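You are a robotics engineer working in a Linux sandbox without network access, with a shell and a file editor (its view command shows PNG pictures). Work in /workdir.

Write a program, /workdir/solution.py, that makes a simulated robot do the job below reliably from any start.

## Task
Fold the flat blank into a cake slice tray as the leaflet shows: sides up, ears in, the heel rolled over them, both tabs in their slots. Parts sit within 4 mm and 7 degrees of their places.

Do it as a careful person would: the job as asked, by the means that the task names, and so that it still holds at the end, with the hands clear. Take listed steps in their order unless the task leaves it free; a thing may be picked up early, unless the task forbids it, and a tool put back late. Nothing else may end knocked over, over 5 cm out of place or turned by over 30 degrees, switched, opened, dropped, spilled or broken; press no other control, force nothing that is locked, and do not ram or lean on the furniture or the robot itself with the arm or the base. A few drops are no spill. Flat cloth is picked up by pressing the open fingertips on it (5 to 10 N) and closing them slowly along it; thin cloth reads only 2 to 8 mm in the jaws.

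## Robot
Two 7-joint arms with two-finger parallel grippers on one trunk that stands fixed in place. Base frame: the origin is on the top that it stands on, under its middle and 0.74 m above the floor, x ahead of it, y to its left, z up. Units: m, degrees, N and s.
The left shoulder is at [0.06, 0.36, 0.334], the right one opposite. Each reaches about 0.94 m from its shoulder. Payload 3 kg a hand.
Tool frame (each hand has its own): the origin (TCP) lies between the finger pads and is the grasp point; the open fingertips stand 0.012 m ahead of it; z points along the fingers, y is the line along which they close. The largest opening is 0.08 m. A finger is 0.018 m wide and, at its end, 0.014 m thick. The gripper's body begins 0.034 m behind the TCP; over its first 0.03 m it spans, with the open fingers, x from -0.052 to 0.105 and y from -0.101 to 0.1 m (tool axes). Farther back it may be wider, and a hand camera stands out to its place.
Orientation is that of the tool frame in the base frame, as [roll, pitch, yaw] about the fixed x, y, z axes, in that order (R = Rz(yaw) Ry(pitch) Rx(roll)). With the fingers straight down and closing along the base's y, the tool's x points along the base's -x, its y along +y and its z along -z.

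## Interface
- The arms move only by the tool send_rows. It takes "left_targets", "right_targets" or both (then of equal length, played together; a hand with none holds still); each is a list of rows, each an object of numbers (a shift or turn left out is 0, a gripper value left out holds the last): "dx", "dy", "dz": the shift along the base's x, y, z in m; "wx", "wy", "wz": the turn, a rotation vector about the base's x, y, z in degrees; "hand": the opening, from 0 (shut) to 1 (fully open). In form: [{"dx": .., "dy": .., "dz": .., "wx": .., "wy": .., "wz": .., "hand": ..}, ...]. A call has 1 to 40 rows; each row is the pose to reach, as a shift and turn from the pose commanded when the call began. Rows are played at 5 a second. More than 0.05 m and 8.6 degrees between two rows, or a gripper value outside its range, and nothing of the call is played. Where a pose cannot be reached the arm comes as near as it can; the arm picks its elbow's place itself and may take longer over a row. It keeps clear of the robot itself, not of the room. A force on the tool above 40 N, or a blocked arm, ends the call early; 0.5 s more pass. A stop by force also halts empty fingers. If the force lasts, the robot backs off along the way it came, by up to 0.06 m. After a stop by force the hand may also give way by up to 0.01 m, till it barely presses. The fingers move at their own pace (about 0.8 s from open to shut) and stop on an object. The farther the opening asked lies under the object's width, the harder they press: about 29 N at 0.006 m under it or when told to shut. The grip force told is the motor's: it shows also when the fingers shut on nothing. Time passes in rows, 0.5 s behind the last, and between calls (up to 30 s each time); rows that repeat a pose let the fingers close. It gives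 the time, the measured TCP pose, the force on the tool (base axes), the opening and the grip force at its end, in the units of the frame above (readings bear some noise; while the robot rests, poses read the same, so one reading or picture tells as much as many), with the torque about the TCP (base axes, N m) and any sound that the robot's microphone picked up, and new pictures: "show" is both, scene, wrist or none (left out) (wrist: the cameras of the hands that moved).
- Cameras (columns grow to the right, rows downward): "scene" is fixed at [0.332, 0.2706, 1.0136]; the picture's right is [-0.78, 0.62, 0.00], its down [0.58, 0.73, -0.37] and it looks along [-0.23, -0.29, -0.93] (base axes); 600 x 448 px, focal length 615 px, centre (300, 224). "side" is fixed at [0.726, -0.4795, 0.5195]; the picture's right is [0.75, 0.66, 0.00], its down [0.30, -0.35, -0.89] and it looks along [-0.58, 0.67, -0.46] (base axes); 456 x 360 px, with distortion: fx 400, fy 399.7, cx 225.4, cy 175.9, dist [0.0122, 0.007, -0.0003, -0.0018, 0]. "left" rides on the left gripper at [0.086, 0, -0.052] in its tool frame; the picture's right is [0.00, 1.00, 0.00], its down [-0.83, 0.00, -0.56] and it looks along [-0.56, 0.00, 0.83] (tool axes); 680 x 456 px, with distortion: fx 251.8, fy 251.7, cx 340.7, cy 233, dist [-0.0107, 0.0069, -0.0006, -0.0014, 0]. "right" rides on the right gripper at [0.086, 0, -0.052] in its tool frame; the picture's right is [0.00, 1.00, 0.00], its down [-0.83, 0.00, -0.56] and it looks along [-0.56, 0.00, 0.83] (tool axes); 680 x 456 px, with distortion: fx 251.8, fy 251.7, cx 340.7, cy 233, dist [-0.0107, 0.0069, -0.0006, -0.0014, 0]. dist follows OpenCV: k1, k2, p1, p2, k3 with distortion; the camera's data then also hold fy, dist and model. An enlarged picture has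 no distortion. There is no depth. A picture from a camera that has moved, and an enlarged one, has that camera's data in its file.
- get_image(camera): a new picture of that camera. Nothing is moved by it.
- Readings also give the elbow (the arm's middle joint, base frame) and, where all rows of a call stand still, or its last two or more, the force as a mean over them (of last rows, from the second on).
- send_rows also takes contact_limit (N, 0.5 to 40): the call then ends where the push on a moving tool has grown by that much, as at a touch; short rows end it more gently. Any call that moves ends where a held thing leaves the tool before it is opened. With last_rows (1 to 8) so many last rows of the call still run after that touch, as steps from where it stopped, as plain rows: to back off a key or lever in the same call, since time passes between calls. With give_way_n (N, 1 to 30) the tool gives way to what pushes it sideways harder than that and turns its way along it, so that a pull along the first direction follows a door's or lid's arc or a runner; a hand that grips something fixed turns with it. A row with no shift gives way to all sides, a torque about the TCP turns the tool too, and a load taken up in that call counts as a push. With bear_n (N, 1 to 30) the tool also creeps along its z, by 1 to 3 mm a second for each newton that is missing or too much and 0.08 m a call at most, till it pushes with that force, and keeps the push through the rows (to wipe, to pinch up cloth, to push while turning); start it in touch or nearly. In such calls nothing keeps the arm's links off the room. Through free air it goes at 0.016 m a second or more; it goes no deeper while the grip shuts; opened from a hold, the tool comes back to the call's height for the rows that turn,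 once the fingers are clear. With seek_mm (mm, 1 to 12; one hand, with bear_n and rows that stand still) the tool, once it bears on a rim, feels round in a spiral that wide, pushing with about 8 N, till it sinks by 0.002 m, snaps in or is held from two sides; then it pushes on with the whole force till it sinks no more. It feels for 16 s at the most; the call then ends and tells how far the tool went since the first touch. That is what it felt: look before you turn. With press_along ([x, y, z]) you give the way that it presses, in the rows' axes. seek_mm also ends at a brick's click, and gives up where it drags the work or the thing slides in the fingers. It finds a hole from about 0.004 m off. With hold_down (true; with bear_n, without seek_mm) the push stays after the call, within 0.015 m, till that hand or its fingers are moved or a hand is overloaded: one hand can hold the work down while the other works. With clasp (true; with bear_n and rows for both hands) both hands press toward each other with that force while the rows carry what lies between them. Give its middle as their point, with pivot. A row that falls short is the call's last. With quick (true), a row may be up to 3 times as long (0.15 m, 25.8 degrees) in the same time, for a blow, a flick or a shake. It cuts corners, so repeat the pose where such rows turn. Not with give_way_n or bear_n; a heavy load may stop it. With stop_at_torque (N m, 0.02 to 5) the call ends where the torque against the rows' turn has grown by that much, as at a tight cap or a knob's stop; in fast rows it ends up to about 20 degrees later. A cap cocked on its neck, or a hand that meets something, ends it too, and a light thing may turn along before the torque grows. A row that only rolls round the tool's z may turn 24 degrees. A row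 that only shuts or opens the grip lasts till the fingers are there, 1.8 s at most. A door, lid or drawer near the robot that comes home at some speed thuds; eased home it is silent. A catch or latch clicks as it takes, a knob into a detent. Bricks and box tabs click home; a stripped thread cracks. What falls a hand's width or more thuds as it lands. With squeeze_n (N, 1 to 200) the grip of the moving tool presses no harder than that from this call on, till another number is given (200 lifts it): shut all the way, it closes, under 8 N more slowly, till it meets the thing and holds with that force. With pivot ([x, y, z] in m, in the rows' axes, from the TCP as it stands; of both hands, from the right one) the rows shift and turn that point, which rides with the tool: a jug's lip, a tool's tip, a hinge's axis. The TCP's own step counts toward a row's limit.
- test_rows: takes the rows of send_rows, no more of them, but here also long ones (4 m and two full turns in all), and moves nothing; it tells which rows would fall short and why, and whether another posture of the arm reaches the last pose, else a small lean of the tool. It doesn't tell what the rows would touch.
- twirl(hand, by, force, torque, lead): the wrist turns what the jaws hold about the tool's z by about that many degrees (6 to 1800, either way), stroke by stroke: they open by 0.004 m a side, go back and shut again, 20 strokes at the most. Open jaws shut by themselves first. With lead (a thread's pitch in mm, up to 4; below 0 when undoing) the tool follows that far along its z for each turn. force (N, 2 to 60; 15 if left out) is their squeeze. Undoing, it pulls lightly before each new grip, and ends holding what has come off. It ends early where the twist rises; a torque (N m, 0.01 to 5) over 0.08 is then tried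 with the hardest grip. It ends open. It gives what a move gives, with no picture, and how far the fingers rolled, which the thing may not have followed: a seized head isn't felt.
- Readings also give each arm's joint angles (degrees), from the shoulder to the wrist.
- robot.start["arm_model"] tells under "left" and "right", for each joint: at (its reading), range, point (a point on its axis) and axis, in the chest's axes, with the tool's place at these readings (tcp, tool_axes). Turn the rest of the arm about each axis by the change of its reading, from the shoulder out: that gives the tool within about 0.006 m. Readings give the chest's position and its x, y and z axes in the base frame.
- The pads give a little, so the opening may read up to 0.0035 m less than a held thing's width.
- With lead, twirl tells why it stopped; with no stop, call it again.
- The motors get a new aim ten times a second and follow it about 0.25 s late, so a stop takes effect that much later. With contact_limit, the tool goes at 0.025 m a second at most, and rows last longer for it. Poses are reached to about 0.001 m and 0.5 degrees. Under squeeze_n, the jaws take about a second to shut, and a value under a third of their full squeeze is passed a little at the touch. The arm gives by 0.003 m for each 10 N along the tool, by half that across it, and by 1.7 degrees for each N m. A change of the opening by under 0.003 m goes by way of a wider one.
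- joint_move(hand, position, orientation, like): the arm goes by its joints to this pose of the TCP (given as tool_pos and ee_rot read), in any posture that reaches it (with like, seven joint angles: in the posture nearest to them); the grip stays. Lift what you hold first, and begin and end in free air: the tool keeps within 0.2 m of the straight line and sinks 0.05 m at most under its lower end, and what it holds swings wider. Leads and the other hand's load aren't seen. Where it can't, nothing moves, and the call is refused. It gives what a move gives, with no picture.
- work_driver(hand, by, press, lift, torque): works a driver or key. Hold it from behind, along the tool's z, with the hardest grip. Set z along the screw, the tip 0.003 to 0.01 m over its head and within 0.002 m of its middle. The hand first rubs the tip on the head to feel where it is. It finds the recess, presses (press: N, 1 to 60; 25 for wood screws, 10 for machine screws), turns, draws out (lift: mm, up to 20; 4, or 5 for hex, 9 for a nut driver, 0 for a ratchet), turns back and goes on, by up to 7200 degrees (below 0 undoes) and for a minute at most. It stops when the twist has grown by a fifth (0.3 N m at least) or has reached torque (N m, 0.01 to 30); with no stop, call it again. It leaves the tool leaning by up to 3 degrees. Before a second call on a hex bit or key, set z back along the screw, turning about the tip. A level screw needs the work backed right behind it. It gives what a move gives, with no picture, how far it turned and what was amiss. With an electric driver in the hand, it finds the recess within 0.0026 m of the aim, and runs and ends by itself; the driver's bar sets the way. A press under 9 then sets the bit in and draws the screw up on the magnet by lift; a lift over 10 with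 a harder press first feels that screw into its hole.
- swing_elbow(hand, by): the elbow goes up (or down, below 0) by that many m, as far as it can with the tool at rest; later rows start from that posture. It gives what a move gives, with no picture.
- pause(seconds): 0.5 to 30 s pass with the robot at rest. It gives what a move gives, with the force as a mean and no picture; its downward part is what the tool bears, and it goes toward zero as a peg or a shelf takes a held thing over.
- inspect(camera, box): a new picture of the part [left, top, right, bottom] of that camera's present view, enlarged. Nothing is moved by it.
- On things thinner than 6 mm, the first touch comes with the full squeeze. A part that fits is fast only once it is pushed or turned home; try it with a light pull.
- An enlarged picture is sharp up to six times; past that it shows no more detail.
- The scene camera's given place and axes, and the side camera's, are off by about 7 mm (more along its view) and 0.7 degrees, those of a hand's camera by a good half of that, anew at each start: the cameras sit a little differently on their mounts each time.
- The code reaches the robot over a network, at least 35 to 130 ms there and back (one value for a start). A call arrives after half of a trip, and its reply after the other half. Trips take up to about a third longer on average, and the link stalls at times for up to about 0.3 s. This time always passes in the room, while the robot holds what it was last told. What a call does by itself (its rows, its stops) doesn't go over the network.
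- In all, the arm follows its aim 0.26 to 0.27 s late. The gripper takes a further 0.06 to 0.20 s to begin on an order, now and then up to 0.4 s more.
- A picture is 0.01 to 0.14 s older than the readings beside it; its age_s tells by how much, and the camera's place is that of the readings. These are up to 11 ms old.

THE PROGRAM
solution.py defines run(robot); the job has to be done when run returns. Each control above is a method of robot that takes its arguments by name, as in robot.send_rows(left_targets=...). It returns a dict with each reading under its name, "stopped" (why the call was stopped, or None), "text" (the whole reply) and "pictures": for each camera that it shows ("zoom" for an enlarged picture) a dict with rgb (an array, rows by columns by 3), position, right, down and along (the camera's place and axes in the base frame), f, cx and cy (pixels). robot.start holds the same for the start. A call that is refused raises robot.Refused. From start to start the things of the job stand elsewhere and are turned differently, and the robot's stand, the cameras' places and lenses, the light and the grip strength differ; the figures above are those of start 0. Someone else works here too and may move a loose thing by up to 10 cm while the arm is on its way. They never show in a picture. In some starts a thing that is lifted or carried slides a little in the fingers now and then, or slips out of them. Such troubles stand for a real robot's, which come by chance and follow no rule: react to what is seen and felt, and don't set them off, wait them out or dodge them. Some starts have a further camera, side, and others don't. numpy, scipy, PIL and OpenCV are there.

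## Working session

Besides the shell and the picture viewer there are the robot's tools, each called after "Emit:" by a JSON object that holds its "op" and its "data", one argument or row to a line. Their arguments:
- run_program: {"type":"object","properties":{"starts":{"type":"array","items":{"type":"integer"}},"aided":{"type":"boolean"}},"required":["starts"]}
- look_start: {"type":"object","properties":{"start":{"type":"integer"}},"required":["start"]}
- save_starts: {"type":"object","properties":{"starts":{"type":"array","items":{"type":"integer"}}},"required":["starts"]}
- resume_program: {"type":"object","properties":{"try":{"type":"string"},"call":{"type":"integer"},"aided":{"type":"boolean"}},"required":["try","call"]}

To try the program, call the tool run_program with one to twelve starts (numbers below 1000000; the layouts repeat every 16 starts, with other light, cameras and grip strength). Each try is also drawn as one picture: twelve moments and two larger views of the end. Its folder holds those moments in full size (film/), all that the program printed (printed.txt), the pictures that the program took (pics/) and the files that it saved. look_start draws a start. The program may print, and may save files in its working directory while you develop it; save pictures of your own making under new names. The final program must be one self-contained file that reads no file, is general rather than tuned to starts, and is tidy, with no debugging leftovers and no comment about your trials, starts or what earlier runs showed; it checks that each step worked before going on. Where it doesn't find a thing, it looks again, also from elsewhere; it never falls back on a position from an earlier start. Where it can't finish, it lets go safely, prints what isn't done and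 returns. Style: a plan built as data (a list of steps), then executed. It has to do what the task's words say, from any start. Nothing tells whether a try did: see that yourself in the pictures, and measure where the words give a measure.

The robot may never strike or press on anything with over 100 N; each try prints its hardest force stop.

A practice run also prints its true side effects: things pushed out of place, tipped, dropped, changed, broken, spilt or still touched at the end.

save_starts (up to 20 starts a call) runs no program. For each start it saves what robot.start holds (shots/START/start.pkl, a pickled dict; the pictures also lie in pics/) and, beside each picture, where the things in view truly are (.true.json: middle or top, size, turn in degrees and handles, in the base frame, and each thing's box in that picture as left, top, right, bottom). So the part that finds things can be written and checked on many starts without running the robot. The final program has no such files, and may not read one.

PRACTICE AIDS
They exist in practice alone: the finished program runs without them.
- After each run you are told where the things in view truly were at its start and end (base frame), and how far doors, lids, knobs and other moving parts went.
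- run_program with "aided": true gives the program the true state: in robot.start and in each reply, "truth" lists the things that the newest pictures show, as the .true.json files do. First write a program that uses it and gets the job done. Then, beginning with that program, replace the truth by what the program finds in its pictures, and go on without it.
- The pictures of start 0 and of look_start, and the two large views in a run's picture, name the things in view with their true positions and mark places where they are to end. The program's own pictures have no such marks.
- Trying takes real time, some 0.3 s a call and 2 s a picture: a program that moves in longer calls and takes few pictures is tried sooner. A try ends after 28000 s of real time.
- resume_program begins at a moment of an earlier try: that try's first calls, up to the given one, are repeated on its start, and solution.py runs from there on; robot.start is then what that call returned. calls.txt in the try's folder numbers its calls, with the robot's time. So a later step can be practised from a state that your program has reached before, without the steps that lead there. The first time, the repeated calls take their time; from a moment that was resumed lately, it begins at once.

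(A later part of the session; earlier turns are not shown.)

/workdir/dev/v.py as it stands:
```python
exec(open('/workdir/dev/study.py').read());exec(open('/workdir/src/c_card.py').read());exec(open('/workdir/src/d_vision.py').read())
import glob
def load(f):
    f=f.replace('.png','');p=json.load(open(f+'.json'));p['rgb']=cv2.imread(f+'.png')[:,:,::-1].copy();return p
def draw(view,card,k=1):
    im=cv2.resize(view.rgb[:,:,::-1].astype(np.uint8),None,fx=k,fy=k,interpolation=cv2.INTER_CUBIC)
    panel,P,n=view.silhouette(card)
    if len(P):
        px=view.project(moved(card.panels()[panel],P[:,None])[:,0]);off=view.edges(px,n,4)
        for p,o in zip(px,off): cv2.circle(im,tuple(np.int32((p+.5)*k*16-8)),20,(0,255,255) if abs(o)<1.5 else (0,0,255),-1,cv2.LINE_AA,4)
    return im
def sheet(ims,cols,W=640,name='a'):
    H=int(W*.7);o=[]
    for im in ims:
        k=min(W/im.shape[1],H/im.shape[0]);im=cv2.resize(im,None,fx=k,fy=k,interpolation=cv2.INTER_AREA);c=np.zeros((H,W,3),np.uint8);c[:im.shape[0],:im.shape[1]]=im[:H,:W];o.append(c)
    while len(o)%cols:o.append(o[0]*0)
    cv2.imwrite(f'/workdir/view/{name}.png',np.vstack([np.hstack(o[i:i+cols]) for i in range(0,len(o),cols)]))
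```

```bash
cd /workdir; cat src/g_rig.py dev/dbg.py dev/build.sh dev/res.sh dev/xp.sh dev/once.py
```

```text
# ---------------------------------------------------------------- the robot

class Rig:
    """The robot's controls, in terms of poses; every move is given from the pose that was last measured."""

    def __init__(self, robot):
        self.robot, self.now = robot, dict(robot.start)
        self.arms = {hand: Arm(self.now['arm_model'][hand], np.array(self.now['chest position']), hand) for hand in HANDS}
        self.mounts = {camera: np.zeros(6) for camera in self.now['pictures']}
        self.clicks = 0

    def call(self, control, **arguments):
        try:
            reply = getattr(self.robot, control)(**arguments)
        except self.robot.Refused as refusal:
            raise NoWay(f'{control} was refused: {refusal}') from None
        self.now.update(reply)
        self.clicks += ''.join(re.findall('heard:.*', reply['text'])).count('click')
        return reply

    def pose(self, hand):
        return pose(self.now[hand + '_tool_pos'], Rotation.from_euler('xyz', self.now[hand + '_ee_rot'], degrees=True).as_matrix())

    def joints(self, hand):
        return np.radians(self.now[hand + '_joint angles'])

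    def force(self, hand):
        return np.array(self.now[hand + '_ft_force'])

    def gap(self, hand):
        return self.now[hand + '_finger_gap']

    def view(self, camera):
        return View(self.call('get_image', camera=camera)['pictures'][camera], self.mounts[camera])

    def play(self, hand, poses, gaps=None, **options):
        """One row for each pose. Rows go on where the card has only come free of the fingers; any other stop is trouble."""
        gaps, first, stops = np.broadcast_to(np.nan if gaps is None else gaps, len(poses)), 0, 0
        while first < len(poses):
            here, rows = self.pose(hand), []
            for T, gap in zip(poses[first:first + 40], gaps[first:]):
                values = [*(T - here)[:3, 3], *np.degrees(turn_between(here, T)), np.clip(gap / OPEN, 0, 1)]
                rows.append({name: float(x) for name, x in zip(('dx', 'dy', 'dz', 'wx', 'wy', 'wz', 'hand'), values) if not np.isnan(x)})
            stopped = self.call('send_rows', **{hand + '_targets': rows}, **options)['stopped']
            stops += bool(stopped)
            if stopped and ('left the tool' not in stopped or stops > 3):
                raise Trouble(f'the {hand} hand {stopped}')
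            row = re.search(r'row (\d+)', stopped or '')
            first += max(int(row[1]) - 2, 0) if row else 40

    def go(self, hand, *poses, gap=None, step=.025, turn=6):
        """Straight through the poses."""
        self.play(hand, dense([self.pose(hand), *poses], step, turn)[1:], gap)
        if max(np.divide(distance(self.pose(hand), poses[-1]), [.012, 6])) > 1:
            raise Trouble(f'the {hand} hand falls short of its way')

    def trace(self, hand, frame, facing, points):
        """Leads the knuckle slowly through points (u, z, gap, lean, v) of a frame, from the first one on."""
        rows = np.vstack([np.linspace(a, b, int(np.max(np.abs(np.subtract(b, a)) / [.003, .003, .008, 3, .003])) + 2)[1:]
                          for a, b in zip(points, points[1:])])
        self.play(hand, [frame @ knuckle(facing, *row) for row in rows], rows[:, 2])

    def nudge(self, hand, by, **options):
        self.go(hand, shifted(self.pose(hand), by), **options)

    def jaws(self, hand, gap, **options):
        self.play(hand, [self.pose(hand)] * 5, gap, **options)

    def press(self, hand, force, farthest=.02):
        """Pushes down, in small steps, till the hand bears that force."""
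        lowest = self.pose(hand)[2, 3] - farthest
        for _ in range(14):
            missing = force - self.force(hand)[2]
            if missing < 1.5:
                return
            if self.pose(hand)[2, 3] < lowest:
                break
            self.nudge(hand, -Z * min(.003, missing / 4000))
        raise Trouble(f'the {hand} hand finds nothing to press on')

    def skim(self, hand, T):
        """Lowers the fingertips to a pose just over the table, within a few tenths of a mm of its height."""
        self.go(hand, shifted(T, .005 * Z))
        self.go(hand, shifted(T, .001 * Z))
        for _ in range(5):
            high = self.pose(hand)[2, 3] - T[2, 3]
            if abs(high) < .0003:
                break
            self.nudge(hand, -Z * high * .8)

    def touch(self, hand, way, force, farthest):
        """Creeps that way till the hand pushes with about that force."""
        start, idle = self.pose(hand)[:3, 3], self.force(hand)
        for _ in range(5):
            self.play(hand, [self.pose(hand)] * 6, bear_n=force, press_along=way.tolist())
            if (self.pose(hand)[:3, 3] - start) @ way > farthest:
                break
            if (idle - self.force(hand)) @ way > force / 2:
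                return
        raise Trouble(f'the {hand} hand does not meet the edge of the card')

    def lift(self, hand, z=HOVER):
        if self.pose(hand)[2, 3] < z + TIP - .003:
            self.go(hand, raised(self.pose(hand), z))

    def hop(self, hand, q):
        T = self.arms[hand].place(q)
        reply = self.call('joint_move', hand=hand, position=T[:3, 3].tolist(), like=np.degrees(q).tolist(),
                          orientation=Rotation.from_matrix(T[:3, :3]).as_euler('xyz', degrees=True).tolist())
        if reply['stopped']:
            raise Trouble(f'the {hand} arm {reply["stopped"]}')
        if np.abs(self.joints(hand) - q).max() > .3:
            raise NoWay(f'the {hand} arm took another posture')

    def travel(self, room, card, hand, goal):
        """Takes the arm to a posture through free air, in hops that are short enough to be nearly straight."""
        self.lift(hand)
        for attempt in range(3):
            if np.abs(self.joints(hand) - goal).max() < .02:
                return
            way = joint_route(room, card, hand, self.joints(hand), goal, self.joints(OTHER[hand]), attempt)
            try:
                for a, b in zip(way, way[1:]):
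                    hops = np.abs((b - a) * [1.3, 1.3, 1.3, 1.3, 1, 1, .6]).max() * (1 + attempt) / 1.1
                    for q in np.linspace(a, b, int(hops) + 2)[1:]:
                        self.hop(hand, q)
                return
            except NoWay:
                continue
        raise NoWay(f'the {hand} arm does not get to its posture')


# ---- dev
import time as _t
np.set_printoptions(precision=3, suppress=True, linewidth=200)
_S = dict(n=0, truth={}, t0=_t.time(), job=None, verbose=1)
_call = Rig.call
def _short(n): return ''.join(w[0] for w in n[17:].split()).upper()
def _dcall(self, control, **a):
    try: r = _call(self, control, **a)
    except Trouble as t:
        print('REFUSED', t, {h: np.degrees(self.joints(h)).round().astype(int).tolist() for h in HANDS}, a.get('hand'), np.round(a.get('like', 0)).tolist(), np.round(a.get('position', 0), 3)); raise
    _S['n'] += 1
    for t in r.get('truth') or []: _S['truth'][t['name']] = t
    if control == 'get_image' and _S.get('ang') and _true(): print('   true', np.nan_to_num(_true()[1], nan=-99).round(1))
    hand = a.get('hand') or next((h for h in HANDS if h + '_targets' in a), None)
    if hand and (_S['verbose'] or r['stopped']):
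        B = _S['job'].card.frame; M = np.linalg.inv(B) @ self.pose(hand); p = (M[:3, 3] + TIP * M[:3, 2]) * 1000; F = B[:3, :3].T @ self.force(hand)
        s = f"  [{_S['n']}] {control[:4]} {hand[0]} n{len(a.get(hand + '_targets', []))}{' bear' if 'bear_n' in a else ''} p {p[0]:.1f} {p[1]:.1f} {p[2]:.1f} F {F[0]:.1f} {F[1]:.1f} {F[2]:.1f} g {self.gap(hand) * 1000:.1f}/{self.now[hand + '_grip_force']:.0f}"
        if control == 'joint_move': s += f" q {np.degrees(self.joints(hand)).round().astype(int).tolist()} dq {np.abs(np.degrees(self.joints(hand)) - a['like']).max():.0f}"
        extra = [l for l in r['text'].split('\n') if l.strip() and not l.startswith(('left_', 'right_', 'time', 'chest', 'right joints', 'left joints', 'head pan', 'stops so far', 'stopped in'))]
        print(s + (f" STOP {r['stopped']}" if r['stopped'] else '') + (f' TEXT {extra}' if extra else ''))
    return r
Rig.call = _dcall
def _true():
    T = _S['truth']; t = T.get('cake slice blank')
    if not t: return None
    B = flat(*t['centre'][:2], t['yaw'] + 90) @ pose([-.0875, 0, 0])
    return B, np.array([T.get('cake slice blank ' + f, {}).get('now', np.nan) for f in FOLDS]), t['tilt']
_fit = fit
def fit(views, card, doubt, *a, **k):
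    c, left, ag = _fit(views, card, doubt, *a, **k); tr = _true()
    s = f"[{_S['n']}] fit {c.state[0]:.4f} {c.state[1]:.4f} {c.state[2]:.1f} moved {(np.linalg.inv(card.frame) @ c.frame)[:2, 3] * 1000} {c.state[2] - card.state[2]:.1f} folds {c.folds.round().astype(int)} agree {ag.sum():.2f} {(ag * 1000).round().astype(int)} stray {stray(views, c):.2f} doubt {left[0] * 1000:.1f} {left[1] * 1000:.1f} {left[2]:.1f}"
    if tr:
        E = np.linalg.inv(tr[0] @ pose([.0875, 0, 0])) @ c.frame @ pose([.0875, 0, 0]); s += f" | err {E[0, 3] * 1000:.1f} {E[1, 3] * 1000:.1f} {yaw_of(E):.1f} true {np.nan_to_num(tr[1], nan=-99).round().astype(int)}" + (f' tilt {tr[2]}' if tr[2] else '')
    print(s.replace('  ', ' ').replace('  ', ' '))
    if a: print('   mounts', {n: (m * [1000, 1000, 1000, 1, 1, 1]).round(2).tolist() for n, m in _S['job'].rig.mounts.items()})
    return c, left, ag
_best = best_setup
def best_setup(room, card, ways, frames, *a):
    s = _best(room, card, ways, frames, *a)
    print(f"[{_S['n']}] setup {ways.__name__} of {len(frames)}:", s and f"ease {s.ease * 1000:.0f} val {s.value * 1000:.0f} {s.frame[:2, 3]} {yaw_of(s.frame):.0f} tip {s.tip} {s.facing} " + str([np.degrees(q).round().astype(int).tolist() for q in s.postures.values()]), f"t {_t.time() - _S['t0']:.0f}")
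    return s
_leaf = find_leaflet
def find_leaflet(views):
    T, s = _leaf(views); print(f"[{_S['n']}] leaflet {T[:2, 3]} {yaw_of(T):.0f} score {s:.2f}"); return T, s
_fc = find_card
def find_card(views, card):
    p, s = _fc(views, card); print(f"[{_S['n']}] find_card {p} score {s:.2f}"); return p, s
_leg = Job.leg
def _dleg(self, route, spots):
    r = _leg(self, route, spots); print(f"[{_S['n']}] leg {r[0]} u {r[1][0, 3]:.3f} f {yaw_of(r[1]):.0f} steps {len(r[3])} to {r[3][-1][:2, 3]} {yaw_of(r[3][-1]):.0f} q {np.degrees(r[2][0]).round().astype(int).tolist()}"); return r
Job.leg = _dleg
_init = Job.__init__
def _dinit(self, robot):
    _S['job'] = self; _init(self, robot)
Job.__init__ = _dinit

import pickle as _p, base64 as _b
def _wrap(i, name, step):
    def f(job, *a):
        print(f"== [{_S['n']}] {name} t {_t.time() - _S['t0']:.0f}"); _S['ang'] = i >= 7
        su = job.setup and dict(vars(job.setup), ways=job.setup.ways.__name__)
        st = dict(at=i, n=_S['n'], state=job.card.state, loose=job.loose, gripping=job.gripping, setup=su, leaflet=job.room.leaflet, table=job.room.table,
                  mounts=job.rig.mounts, now={k: v for k, v in job.rig.now.items() if k not in ('pictures', 'truth', 'text')})
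        open(f"state_{_S['n']:03d}.txt", 'w').write(_b.b64encode(_p.dumps(st)).decode())
        return step(job, *a)
    return f
PLAN = [(n, _wrap(i, n, s), a, b) for i, (n, s, a, b) in enumerate(PLAN)]
def _resume(robot, code):
    st = _p.loads(_b.b64decode(code))
    class R:
        start = dict(st['now'], pictures=dict.fromkeys(st['mounts']))
        def __getattr__(self, k): return getattr(robot, k)
    job = Job(R()); job.card.state[:] = st['state']; job.loose = st['loose']; job.gripping = st['gripping']; job.room.leaflet = st['leaflet']; job.room.table = st['table']; job.rig.mounts = st['mounts']
    if st['setup']:
        job.setup = Setup.__new__(Setup); vars(job.setup).update(st['setup'], ways=globals()[st['setup']['ways']])
    _S['n'] = st['n']; return job, st['at']
#!/bin/bash
cd /workdir; cat src/[a-h]_*.py "$@" > solution.py; python3 -m py_compile solution.py
#!/bin/bash
# res.sh RUN CALL [extra.py]: build a solution that resumes at that step
cd /workdir; f=$(ls runs/$1*/state_$(printf %03d $2).txt runs/$1*/*/state_$(printf %03d $2).txt 2>/dev/null | head -1)
printf "\n_CODE = '%s'\n_run = run\ndef run(robot): _run(robot, *_resume(robot, _CODE))\n" "$(cat $f)" > /tmp/res.py
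dev/build.sh dev/dbg.py /tmp/res.py $3; echo $f
#!/bin/bash
# xp.sh RUN STATECALL X.py: experiment(job) from a saved state, with the readings of the resumed call
cd /workdir; f=$(ls runs/$1*/state_$(printf %03d $2).txt | head -1)
printf "\n_CODE = '%s'\ndef run(robot):\n    job, at = _resume(robot, _CODE); job.rig.now.update({k: v for k, v in robot.start.items() if k != 'pictures'}); _S['ang'] = 1; _S['n'] = ${4:-$2}; experiment(job)\n" "$(cat $f)" > /tmp/res.py
dev/build.sh dev/dbg.py $3 /tmp/res.py; echo $f
ATTEMPTS = 1
```

```bash
cd /workdir; cat src/h_job.py
```

```text
# ---------------------------------------------------------------- the job

PLACE = [.01, .01, 4]                               # how far the card's place may be off before a look
SIDES, EARS, FLAP_FOLDS = slice(0, 2), slice(2, 4), slice(4, 7)
KNOWN = 1e-3                                        # the doubt of a fold that has not been touched


class Job:
    def __init__(self, robot):
        self.rig = Rig(robot)
        self.room = Room(self.rig.arms)
        self.card = Card([.2, 0, 0])
        self.loose = np.full(7, KNOWN)              # how far each fold may be off before a look
        self.gripping = None                        # the hand that pinches the sides at the tip
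        self.setup = None

    # ------------------------------------------------------------ moving the arms

    def postures(self):
        return {hand: self.rig.joints(hand) for hand in HANDS}

    def park(self, hand):
        self.let_go(hand)
        self.rig.travel(self.room, self.card, hand, self.rig.arms[hand].parked)

    def take_up(self, hand, track):
        """Takes the arm to the first posture of a track; the other arm makes room for the whole track if it has to."""
        other = OTHER[hand]
        self.let_go(hand)
        if apart(self.rig.arms[hand].spheres(track), self.rig.arms[other].spheres(self.rig.joints(other))).min() < .02:
            self.park(other)
        try:
            self.rig.travel(self.room, self.card, hand, track[0])
        except NoWay:
            self.park(other)
            self.rig.travel(self.room, self.card, hand, track[0])

    def overlook(self, hand, height=.14, unlike=()):
        """Takes a hand to where its camera sees the whole card, facing otherwise than at the bearings in unlike."""
        middle = moved(self.card.frame, Roads.MIDDLE[None])[0]
        spots = grid(np.arange(-.09, .1, .03), np.arange(-.09, .1, .03), np.arange(0, 360, 30))
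        frames = flat(*(spots + middle * [1, 1, 0]).T)
        owner, track, ease = tracks(self.room, hand, frames, [fingers(.03, 0, height, 0)])
        if not len(owner):
            raise Trouble(f'the {hand} hand cannot get over the card')
        value = ease - .15 * np.hypot(*spots[owner, :2].T) - .005 * np.abs(track[:, 0] - self.rig.joints(hand)) @ [1, 1, 1, 1, 1, 1, .2]
        for bearing in unlike:
            value += 2e-4 * np.minimum(np.abs((spots[owner, 2] - bearing + 180) % 360 - 180), 90)
        self.take_up(hand, track[value.argmax()])

    # ------------------------------------------------------------ looking

    def fixed_views(self):
        return [self.rig.view(camera) for camera in self.rig.mounts if camera not in HANDS]

    def measure(self, views, place=PLACE):
        """Fits the card to the views and takes the result if they bear it out."""
        card, doubt, agrees = fit(views, self.card, np.r_[place, self.loose])
        if agrees.sum() < .12 or stray(views, card) > .05 or max(doubt[:3] / [.001, .001, .6]) > 1:
            return False
        self.card, self.loose = card, np.minimum(self.loose, np.maximum(doubt[3:] * 4, 2))
        return True

    def seek(self, views):
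        place, score = find_card(views, self.card)
        if score > .45:
            self.card.state[:3] = place
        return score > .45

    def look(self, *hands, patient=False):
        """Measures the card with these hands' cameras; if it isn't where it was, it is sought with all and from elsewhere."""
        views = [self.rig.view(hand) for hand in hands]
        if self.measure(views) or self.seek(views) and self.measure(views):
            return
        if not patient:
            raise Trouble('the card is not where it was')
        bearings = []
        for eye in hands * 2:
            self.park(OTHER[eye])
            self.seek(self.fixed_views())
            self.overlook(eye, .17, bearings)
            bearings.append(yaw_of(self.rig.pose(eye)))
            views = [self.rig.view(eye)]
            if self.measure(views) or self.seek(views) and self.measure(views):
                return
        raise Trouble('the card is not to be seen')

    def watch_leaflet(self, views):
        leaflet, score = find_leaflet(views)
        if score > .5:
            half, depth = Room.LEAFLET[:2]
            self.room.leaflet = leaflet
            self.room.note_on_table(moved(leaflet, np.array([[depth, half, 0], [depth, -half, 0]])))
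        return score > .5

    def survey(self):
        """Finds the leaflet and the blank, from the fixed cameras and, failing that, from high over the table."""
        rig = self.rig
        for hand in HANDS:
            if rig.pose(hand)[2, 3] > HIGH + .05:
                rig.lift(hand, .32)
        views = self.fixed_views()
        for lookout in [(hand, facing) for facing in (180, 0) for hand in HANDS] + [None]:
            if self.watch_leaflet(views) & self.seek(views) or lookout is None:
                break
            hand, facing = lookout
            self.park(OTHER[hand])
            owner, track, ease = tracks(self.room, hand, flat(*grid([.2, .26], [-.06, 0, .06], [facing]).T), [fingers(0, 0, .31, 0)])
            self.take_up(hand, track[(ease - .002 * np.abs(track[:, 0] - rig.joints(hand)).sum(axis=1)).argmax()])
            views = self.fixed_views() + [rig.view(hand)]
        if not self.seek(views):
            raise Trouble('the blank is not to be seen')
        if self.room.leaflet is None:
            self.room.leaflet = flat(1, 0, 0)

    def calibrate(self):
        """Looks at the flat blank from three sides with each hand, and so finds how all the cameras really sit."""
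        rig, views = self.rig, []
        for hand in HANDS:
            bearings = []
            for height in (.19, .11, .14):
                self.overlook(hand, height, bearings)
                bearings.append(yaw_of(rig.pose(hand)))
                views.append(rig.view(hand))
                if len(views) == 1 and not self.seek(views):
                    self.survey()
                    raise Trouble('the blank was not where it was expected')
        fixed = self.fixed_views()
        mounts = list(rig.mounts.values())
        for mount in mounts:
            mount[:] = 0
        self.card = fit(views + fixed, self.card, np.r_[PLACE, self.loose], mounts, (20, 12, 7, 3, 2, 2))[0]
        if max(stray([view], self.card) for view in views) > .03 or not self.measure(views):
            self.survey()
            raise Trouble('the blank did not lie still')
        self.watch_leaflet(views + fixed)
        self.room.note_on_table(moved(self.card.frame, self.card.dots()[:, :3]))

    # ------------------------------------------------------------ moving the card

    def pinch(self, hand):
        self.rig.jaws(hand, 0, squeeze_n=11)
        self.expect(SIDES, 90, 3)
        if not .009 < self.rig.gap(hand) < .026:
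            raise Trouble(f'the sides are not between the fingers (gap {self.rig.gap(hand):.3f} m)')

    def grip(self, hand):
        """Pinches the sides upright at the tip, from the hover over the entry."""
        if self.gripping != hand:
            self.rig.go(hand, *(self.card.frame @ T for T in TIP_WAY[:2]), gap=OPEN)
            self.gripping = hand
            self.rig.go(hand, self.card.frame @ TIP_GRIP, step=.008)
            self.pinch(hand)

    def let_go(self, hand):
        rig = self.rig
        if self.gripping == hand:
            rig.lift(hand, .021)
            rig.jaws(hand, OPEN, squeeze_n=200)
            self.gripping = None
            self.expect(SIDES, 60, 15)
        rig.lift(hand)

    def leg(self, route, spots):
        """The hand and spot that can take the card farthest along the route: hand, spot, track and the frames passed."""
        frames, best = np.array(dense(route, .02, 8))[:16], None
        for hand, (spot, grade) in itertools.product(HANDS, spots):
            way = np.r_[dense([frames[0] @ raised(spot), frames[0] @ spot], .04), frames[1:] @ spot]
            q = np.r_[self.rig.arms[hand].postures(way[:1])[1], self.rig.arms[hand].solve(self.rig.joints(hand)[None], way[0], 12)[0]]
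            track, ease = follow(self.room, hand, q, np.broadcast_to(way, (len(q), *way.shape)))
            for t, e, reach in zip(track, ease, (ease > 0).sum(axis=1)):
                steps = reach - (len(way) - len(frames))
                value = grade * steps / len(frames) + 15 * e[reach - 1] - .02 * np.abs(t[0] - self.rig.joints(hand)).sum()
                if steps > 1 and (not best or value > best[0]):
                    best = value, hand, spot, t[:reach], frames[:steps]
        if not best:
            raise Trouble('no hand can move the card from where it lies')
        return best[1:]

    def drag(self, route):
        """Presses the open fingers on the flat blank and slides it some way along the route."""
        rig = self.rig
        hand, spot, track, frames = self.leg(route, DRAG_SPOTS)
        if np.abs(track[0] - rig.joints(hand)).max() > .3:
            self.take_up(hand, track)
            self.look(hand)
        if distance(self.card.frame, frames[0])[0] > .01:
            return
        rig.go(hand, *(self.card.frame @ shifted(spot, z * Z) for z in (.03, .002)), gap=OPEN)
        rig.press(hand, 9)
        grasp = np.linalg.inv(self.card.frame) @ rig.pose(hand)
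        try:
            rig.go(hand, *frames[1:] @ grasp, step=.004, turn=2)
        finally:
            self.card.put(rig.pose(hand) @ np.linalg.inv(grasp))
        rig.lift(hand)
        self.look(hand)

    def carry(self, route):
        """Slides the tray some way along the route by its tip."""
        rig, hand = self.rig, self.gripping
        frames = np.array(dense(route, .02, 8))
        if hand:
            way = frames @ TIP_GRIP
            track, ease = follow(self.room, hand, rig.joints(hand)[None], way[None])
            track, frames = track[0, ease[0] > 0], frames[ease[0] > 0]
        if not hand or len(frames) < 2:
            hand, _, track, frames = self.leg(route, [(TIP_GRIP, 1)])
            entry = follow(self.room, hand, track[:1], np.array([dense([frames[0] @ raised(TIP_GRIP), frames[0] @ TIP_WAY[0]])]))[0][0]
            self.let_go(OTHER[hand])
            self.take_up(hand, np.r_[entry[-1:] if entry[-1].any() else track[:1], track])
            self.look(hand)
            self.grip(hand)
        other = OTHER[hand]
        if apart(rig.arms[hand].spheres(track), rig.arms[other].spheres(rig.joints(other))).min() < .02:
            self.park(other)
        grasp = np.linalg.inv(self.card.frame) @ raised(rig.pose(hand), .0195)
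        rig.go(hand, *frames @ grasp, step=.012, turn=3)
        self.card.put(rig.pose(hand) @ np.linalg.inv(grasp))

    def arrange(self, ways):
        """Moves the card to a place where both hands can work along these ways, and takes the arms there."""
        def here():
            return best_setup(self.room, self.card, ways, self.card.frame[None], np.zeros(1), self.postures(), self.gripping)

        rig, setup = self.rig, here()
        if not setup or setup.ease < .014:
            by_tip = self.card.folds[:2].min() > 40
            roads = Roads(self.room, self.card, [TIP_GRIP] if by_tip else [spot for spot, grade in DRAG_SPOTS if grade == 1])
            costs = np.r_[0, .002 + roads.costs(self.card.frame)[0] * (.012 if by_tip else .012)]
            goal = best_setup(self.room, self.card, ways, np.r_[self.card.frame[None], roads.frames], costs, self.postures())
            if not goal:
                raise Trouble('there is no place where both hands can work')
            for _ in range(20):
                left = roads.way_length(self.card.frame, goal.frame)
                setup = here() if left < .06 else None
                if setup and (setup.ease > goal.ease - .003 or left < .006):
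                    break
                (self.carry if by_tip else self.drag)(roads.route(self.card.frame, goal.frame))
            if not setup:
                raise Trouble('the card does not get to its place')
        self.setup = setup
        keeps = self.gripping == setup.tip and np.abs(setup.postures[setup.tip] - rig.joints(setup.tip)).max() < .1
        self.let_go(setup.heel)
        if not keeps:
            self.take_up(setup.tip, setup.postures[setup.tip][None])
        rig.travel(self.room, self.card, setup.heel, setup.postures[setup.heel])
        self.look(setup.heel)
        if distance(self.card.frame, setup.frame)[0] > .012 or distance(self.card.frame, setup.frame)[1] > 6:
            raise Trouble('the card is not where the hands expect it')

    # ------------------------------------------------------------ folding

    def expect(self, which, angles, loose):
        self.card.folds[which], self.loose[which] = angles, loose

    def take_stations(self, ways):
        """Has both hands ready for these ways, the heel hand hovering, and the card freshly measured."""
        if not self.setup or self.setup.ways is not ways:
            self.arrange(ways)
        return self.setup.tip, self.setup.heel, self.setup.facing

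    def hover(self, z=HOVER):
        """Takes the heel hand up and back to where its ways begin, and measures the card."""
        setup = self.setup
        self.rig.lift(setup.heel, z)
        self.rig.go(setup.heel, self.card.frame @ setup.ways(setup.facing)[1][0])
        self.look(setup.heel, setup.tip)

    def pick_up_edge(self, hand, crease, facing, width, radius):
        """Lifts a flat panel by the friction of a finger's back on its edge, far enough to stay up a little."""
        rig, inward = self.rig, crease[:3, 0]
        start = crease @ knuckle(facing, -width - .005, .0005)
        rig.go(hand, raised(start, .075), gap=0)
        rig.skim(hand, start)
        rig.touch(hand, inward, 4.5, .011)
        for first, last, lean in ((0, 26, 0), (26, 54, 33)):
            t, here = np.radians(np.linspace(first, last, 23)), rig.pose(hand)
            arc = radius * (np.outer(np.cos(t[0]) - np.cos(t), inward) + np.outer(np.sin(t) - np.sin(t[0]), Z))
            way = inward * np.cos(np.radians(lean)) - Z * np.sin(np.radians(lean))
            rig.play(hand, [shifted(here, d) for d in arc[1:]], bear_n=4.5, press_along=way.tolist())
        rig.nudge(hand, -inward * .012 + Z * .004, step=.004)
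        rig.go(hand, crease @ knuckle(facing, -width - .008, .05), step=.008)

    def fold_side(self, k):
        """Creases a side past upright, so that it stays up."""
        rig, i = self.rig, (1 - k) // 2
        tip, heel, facing = self.take_stations(sides_ways)
        hold = self.card.frame @ hold_pose(k, facing)
        rig.go(heel, raised(hold), raised(hold, .004), gap=OPEN)
        rig.press(heel, 24)
        rig.go(tip, self.card.frame @ side_crease(k) @ knuckle(90 * k, -WALL - .005, HOVER), gap=0)
        self.look(tip, heel)
        if distance(self.card.frame @ hold_pose(k, facing), hold)[0] > .005:
            raise Trouble('the blank has moved')
        if self.card.folds[i] < 14:
            self.expect(i, 18, 15)
            self.pick_up_edge(tip, self.card.frame @ side_crease(k), 90 * k, WALL, WALL)
            self.look(tip, heel)
            if self.card.folds[i] < 14:
                raise Trouble('the side did not come up')
        crease, t = self.card.frame @ side_crease(k), np.radians(np.linspace(self.card.folds[i], 70, 8))
        edge = WALL * np.c_[-np.cos(t), np.sin(t)]
        way = np.r_[edge - np.c_[np.full(8, .001), np.linspace(min(.013, edge[0, 1] - .003), .008, 8)], [[0, .047], [.012, .045], [.02, .042]]]
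        rig.go(tip, crease @ knuckle(90 * k, way[0, 0] - .005, way[0, 1]), step=.01)
        self.expect(i, 40, 25)
        rig.go(tip, *(crease @ knuckle(90 * k, u, z) for u, z in way), step=.003)
        rig.go(tip, *(crease @ knuckle(90 * k, u, z) for u, z in ((0, .047), (-.045, .05), (-.05, HOVER))), step=.01)
        self.expect(i, 57, 15)
        self.hover()
        if self.card.folds[i] < 45:
            raise Trouble('the side does not stay up')

    def fold_ear(self, k):
        """With the sides held upright, turns an ear in till it nearly lies on its side, so that it stays across the heel."""
        rig, i = self.rig, 2 + (1 - k) // 2
        tip, heel, facing = self.take_stations(ears_ways)
        self.grip(tip)
        rig.press(tip, 17)
        self.look(heel, tip)
        sweep = [self.card.frame @ T for T in ear_sweep(k, facing, np.arange(-15, 172, 6))]
        rig.go(heel, raised(sweep[0], .08), sweep[0], gap=OPEN)
        self.expect(i, 50, 40)
        rig.go(heel, *sweep[1:], *sweep[-3:14:-2])
        self.expect(i, 90, 10)
        self.hover()
        if self.card.folds[i] < 80:
            raise Trouble('the ear does not stay in')

    def raise_heel(self):
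        """Swings the flap up over the ears; the sides lean out meanwhile, or the ears would bar the heel wall."""
        rig = self.rig
        tip, heel, facing = self.take_stations(heel_ways)
        self.grip(tip)
        rig.jaws(tip, .044)
        self.expect(SIDES, 65, 6)
        rig.press(tip, 15)
        self.look(heel, tip)
        if self.card.folds[FLAP_FOLDS].sum() < 13:
            self.expect(FLAP_FOLDS, (0, 12, 6), (2, 10, 4))
            self.pick_up_edge(heel, self.card.frame @ pose(TAB * Y), facing, FLAP, .065)
            self.look(heel, tip)
            if self.card.folds[FLAP_FOLDS].sum() < 13:
                raise Trouble('the flap did not come up')
        rig.go(heel, *(self.card.frame @ knuckle(facing, -.13, z, v=TAB) for z in (.05, .007)), gap=0, step=.015)
        self.expect(FLAP_FOLDS, (25, 35, 8), (25, 20, 8))
        rig.trace(heel, self.card.frame, facing, RAISE_HEEL)
        self.expect(FLAP_FOLDS, (65, 76, 19), (8, 8, 5))
        rig.nudge(tip, .013 * Z)
        self.pinch(tip)
        rig.press(tip, 12)
        self.expect(EARS, 106, 3)
        self.look(heel, tip)
        if self.card.folds[4] < 50:
            raise Trouble('the heel wall has not come up')

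    def roll_heel(self):
        """Folds the inner wall down over the ears, and ends with the fingers astride the heel."""
        rig, heel, facing = self.rig, self.setup.heel, self.setup.facing
        rig.go(heel, self.card.frame @ knuckle(facing, *ROLL_HEEL[0]), step=.003)
        rig.trace(heel, self.card.frame, facing, ROLL_HEEL)
        self.expect(FLAP_FOLDS, (90, 104, 57), (2, 5, 8))

    def close_heel(self):
        """Pinches the inner wall flat. Its tabs ride on the floor, so it has to rise a little: the hand rocks it up."""
        rig, heel = self.rig, self.setup.heel
        rocking = [self.card.frame @ heel_pinch(self.setup.facing, lean) for lean in (-3, -3, -3, -1.5, 0, 1.5, 3, 4, 2, 0, -1.5, -3)]
        rig.go(heel, self.card.frame @ heel_pinch(self.setup.facing, -3, .004), step=.01)
        for squeeze in (16, 16, 16, 22, 30):
            rig.play(heel, rocking, 0, squeeze_n=squeeze)
            if rig.gap(heel) < .0075:
                break
        if not .003 < rig.gap(heel) < .009:
            raise Trouble(f'the inner wall does not lie against the heel wall (gap {rig.gap(heel):.4f} m)')
        rig.jaws(heel, .03, squeeze_n=200)
        self.expect(FLAP_FOLDS, 90, 4)

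    def set_tabs(self):
        """Brings the tabs over their slots and presses on the top of the heel till both have clicked home."""
        rig, heel = self.rig, self.setup.heel
        top = self.card.frame @ fingers(.0025, 0, WALL + .004, self.setup.facing)
        for _ in range(3):
            self.close_heel()
            rig.lift(heel, .075)
            rig.go(heel, shifted(top, .008 * Z), gap=0)
            rig.go(heel, top)
            for force in (9, 16):
                rig.press(heel, force, .008)
                if rig.clicks >= 2:
                    return
            rig.lift(heel, .075)
            rig.jaws(heel, .04)
        raise Trouble('the tabs do not click')

    def finish(self):
        self.hover(HIGH)
        self.let_go(self.setup.tip)
        self.expect(slice(0, 7), FOLDED, 4)
        self.look(*HANDS)
        if np.abs(self.card.folds - FOLDED).max() > 7:
            raise Trouble('the tray springs open')
        for hand in HANDS:
            self.rig.lift(hand, HIGH)

    def recover(self):
        """After trouble: both hands off the card, and the card measured anew."""
        self.setup = None
        self.withdraw()
        if self.room.leaflet is not None:
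            self.watch_leaflet(self.fixed_views())
            self.look(*HANDS, patient=True)

    def withdraw(self):
        for hand in sorted(HANDS, key=lambda hand: hand == self.gripping):
            try:
                self.let_go(hand)
            except Trouble as trouble:
                print('letting go:', trouble)


# What is done, by which method with which arguments, and how many steps to go back after trouble.
PLAN = [('find the blank and the leaflet', Job.survey, (), 0),
        ('measure the blank and the cameras', Job.calibrate, (), 0),
        ('fold the left side up', Job.fold_side, (1,), 0),
        ('fold the right side up', Job.fold_side, (-1,), 0),
        ('turn the left ear in', Job.fold_ear, (1,), 0),
        ('turn the right ear in', Job.fold_ear, (-1,), 0),
        ('raise the heel wall', Job.raise_heel, (), 0),
        ('roll the heel over the ears', Job.roll_heel, (), 1),
        ('press the tabs into their slots', Job.set_tabs, (), 2),
        ('let go and see that the tray holds', Job.finish, (), 3)]
ATTEMPTS = 5


def run(robot, job=None, at=0):
    job, troubles, shaken = job or Job(robot), [0] * len(PLAN), False
    while at < len(PLAN):
        name, step, arguments, back = PLAN[at]
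        try:
            if shaken:
                job.recover()
            step(job, *arguments)
            at, shaken = at + 1, False
        except Trouble as trouble:
            print(f'{name}: {trouble}')
            troubles[at] += 1
            if troubles[at] == ATTEMPTS:
                break
            at, shaken = at - back, True
    else:
        print('the tray is folded')
        return
    job.withdraw()
    print('not done:', '; '.join(entry[0] for entry in PLAN[at:]))
```

```bash
cd /workdir; cat dev/st5.py; ls runs | tail -8; ls shots
```

```text
exec(open('/workdir/dev/v.py').read())
for f in('e_hands','f_plan'):exec(open(f'/workdir/src/{f}.py').read())
exec(os.environ.get('X',''))
for n in map(int,sys.argv[1:]):
    A,room,B=world(n);now={h:A[h].at for h in HANDS};card=Card([0,0,0]);card.put(B)
    room.table=[-.04,.12];room.note_on_table(moved(B,card.rims(.01)[0]));room.note_on_table(moved(room.leaflet,np.array([[.19,.2,0],[.19,-.2,0]])))
    print(n,B[:2,3],yaw_of(B).round(),'leaflet',room.leaflet[:2,3],yaw_of(room.leaflet).round())
    D=[s for s,w in DRAG_SPOTS if w==1];D2=[s for s,w in DRAG_SPOTS if w==.7]
    for name,ways,nxt,folds,spots,c0 in(('L',SIDE_WAYS[1],SIDE_WAYS[-1],[0]*7,D,.002),('R',SIDE_WAYS[-1],None,[58]+[0]*6,D2,.004),('ears',EARS_WAYS,HEEL_WAYS,[90,90,0,0,0,0,0],[TIP_GRIP],.002),('heel',HEEL_WAYS,None,[90,90,90,90,0,0,0],[TIP_GRIP],.002))[:int(os.environ.get('K',4))]:
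        t=time.time();card.folds[:]=folds;R=Roads(room,card,spots);c=R.costs(card.frame)[0]
        s=best_setup(room,card,ways,nxt,np.r_[card.frame[None],R.frames],np.r_[0,c*.012+c0],now)
        if not s: print('  ',name,'none',round(time.time()-t));continue
        w=R.route(card.frame,s.frame);L=sum(R.way_length(a,b) for a,b in zip(w,w[1:]))
        print('  ',name,f'ease {s.ease*1000:.0f} m {s.merit*1000:.0f}',*((s.frame[:2,3],yaw_of(s.frame).round(),f'len {L:.2f}') if np.abs(s.frame-card.frame).max()>1e-6 else('same',)),s.tip[0],s.facing,f'f{s.way.flaw*1000:.0f}',*[str(np.degrees(q).round().astype(int).tolist()).replace(', ',' ') for q in s.postures.values()],round(time.time()-t),flush=True)
        card.put(s.frame);now=s.postures
047_start7
048_start7
049_start7
050_start7
051_start7
052_start7
053_start7
054_start7
0
1
10
11
12
13
14
15
18
2
20
3
30
34
4
46
5
6
7
8
9
```

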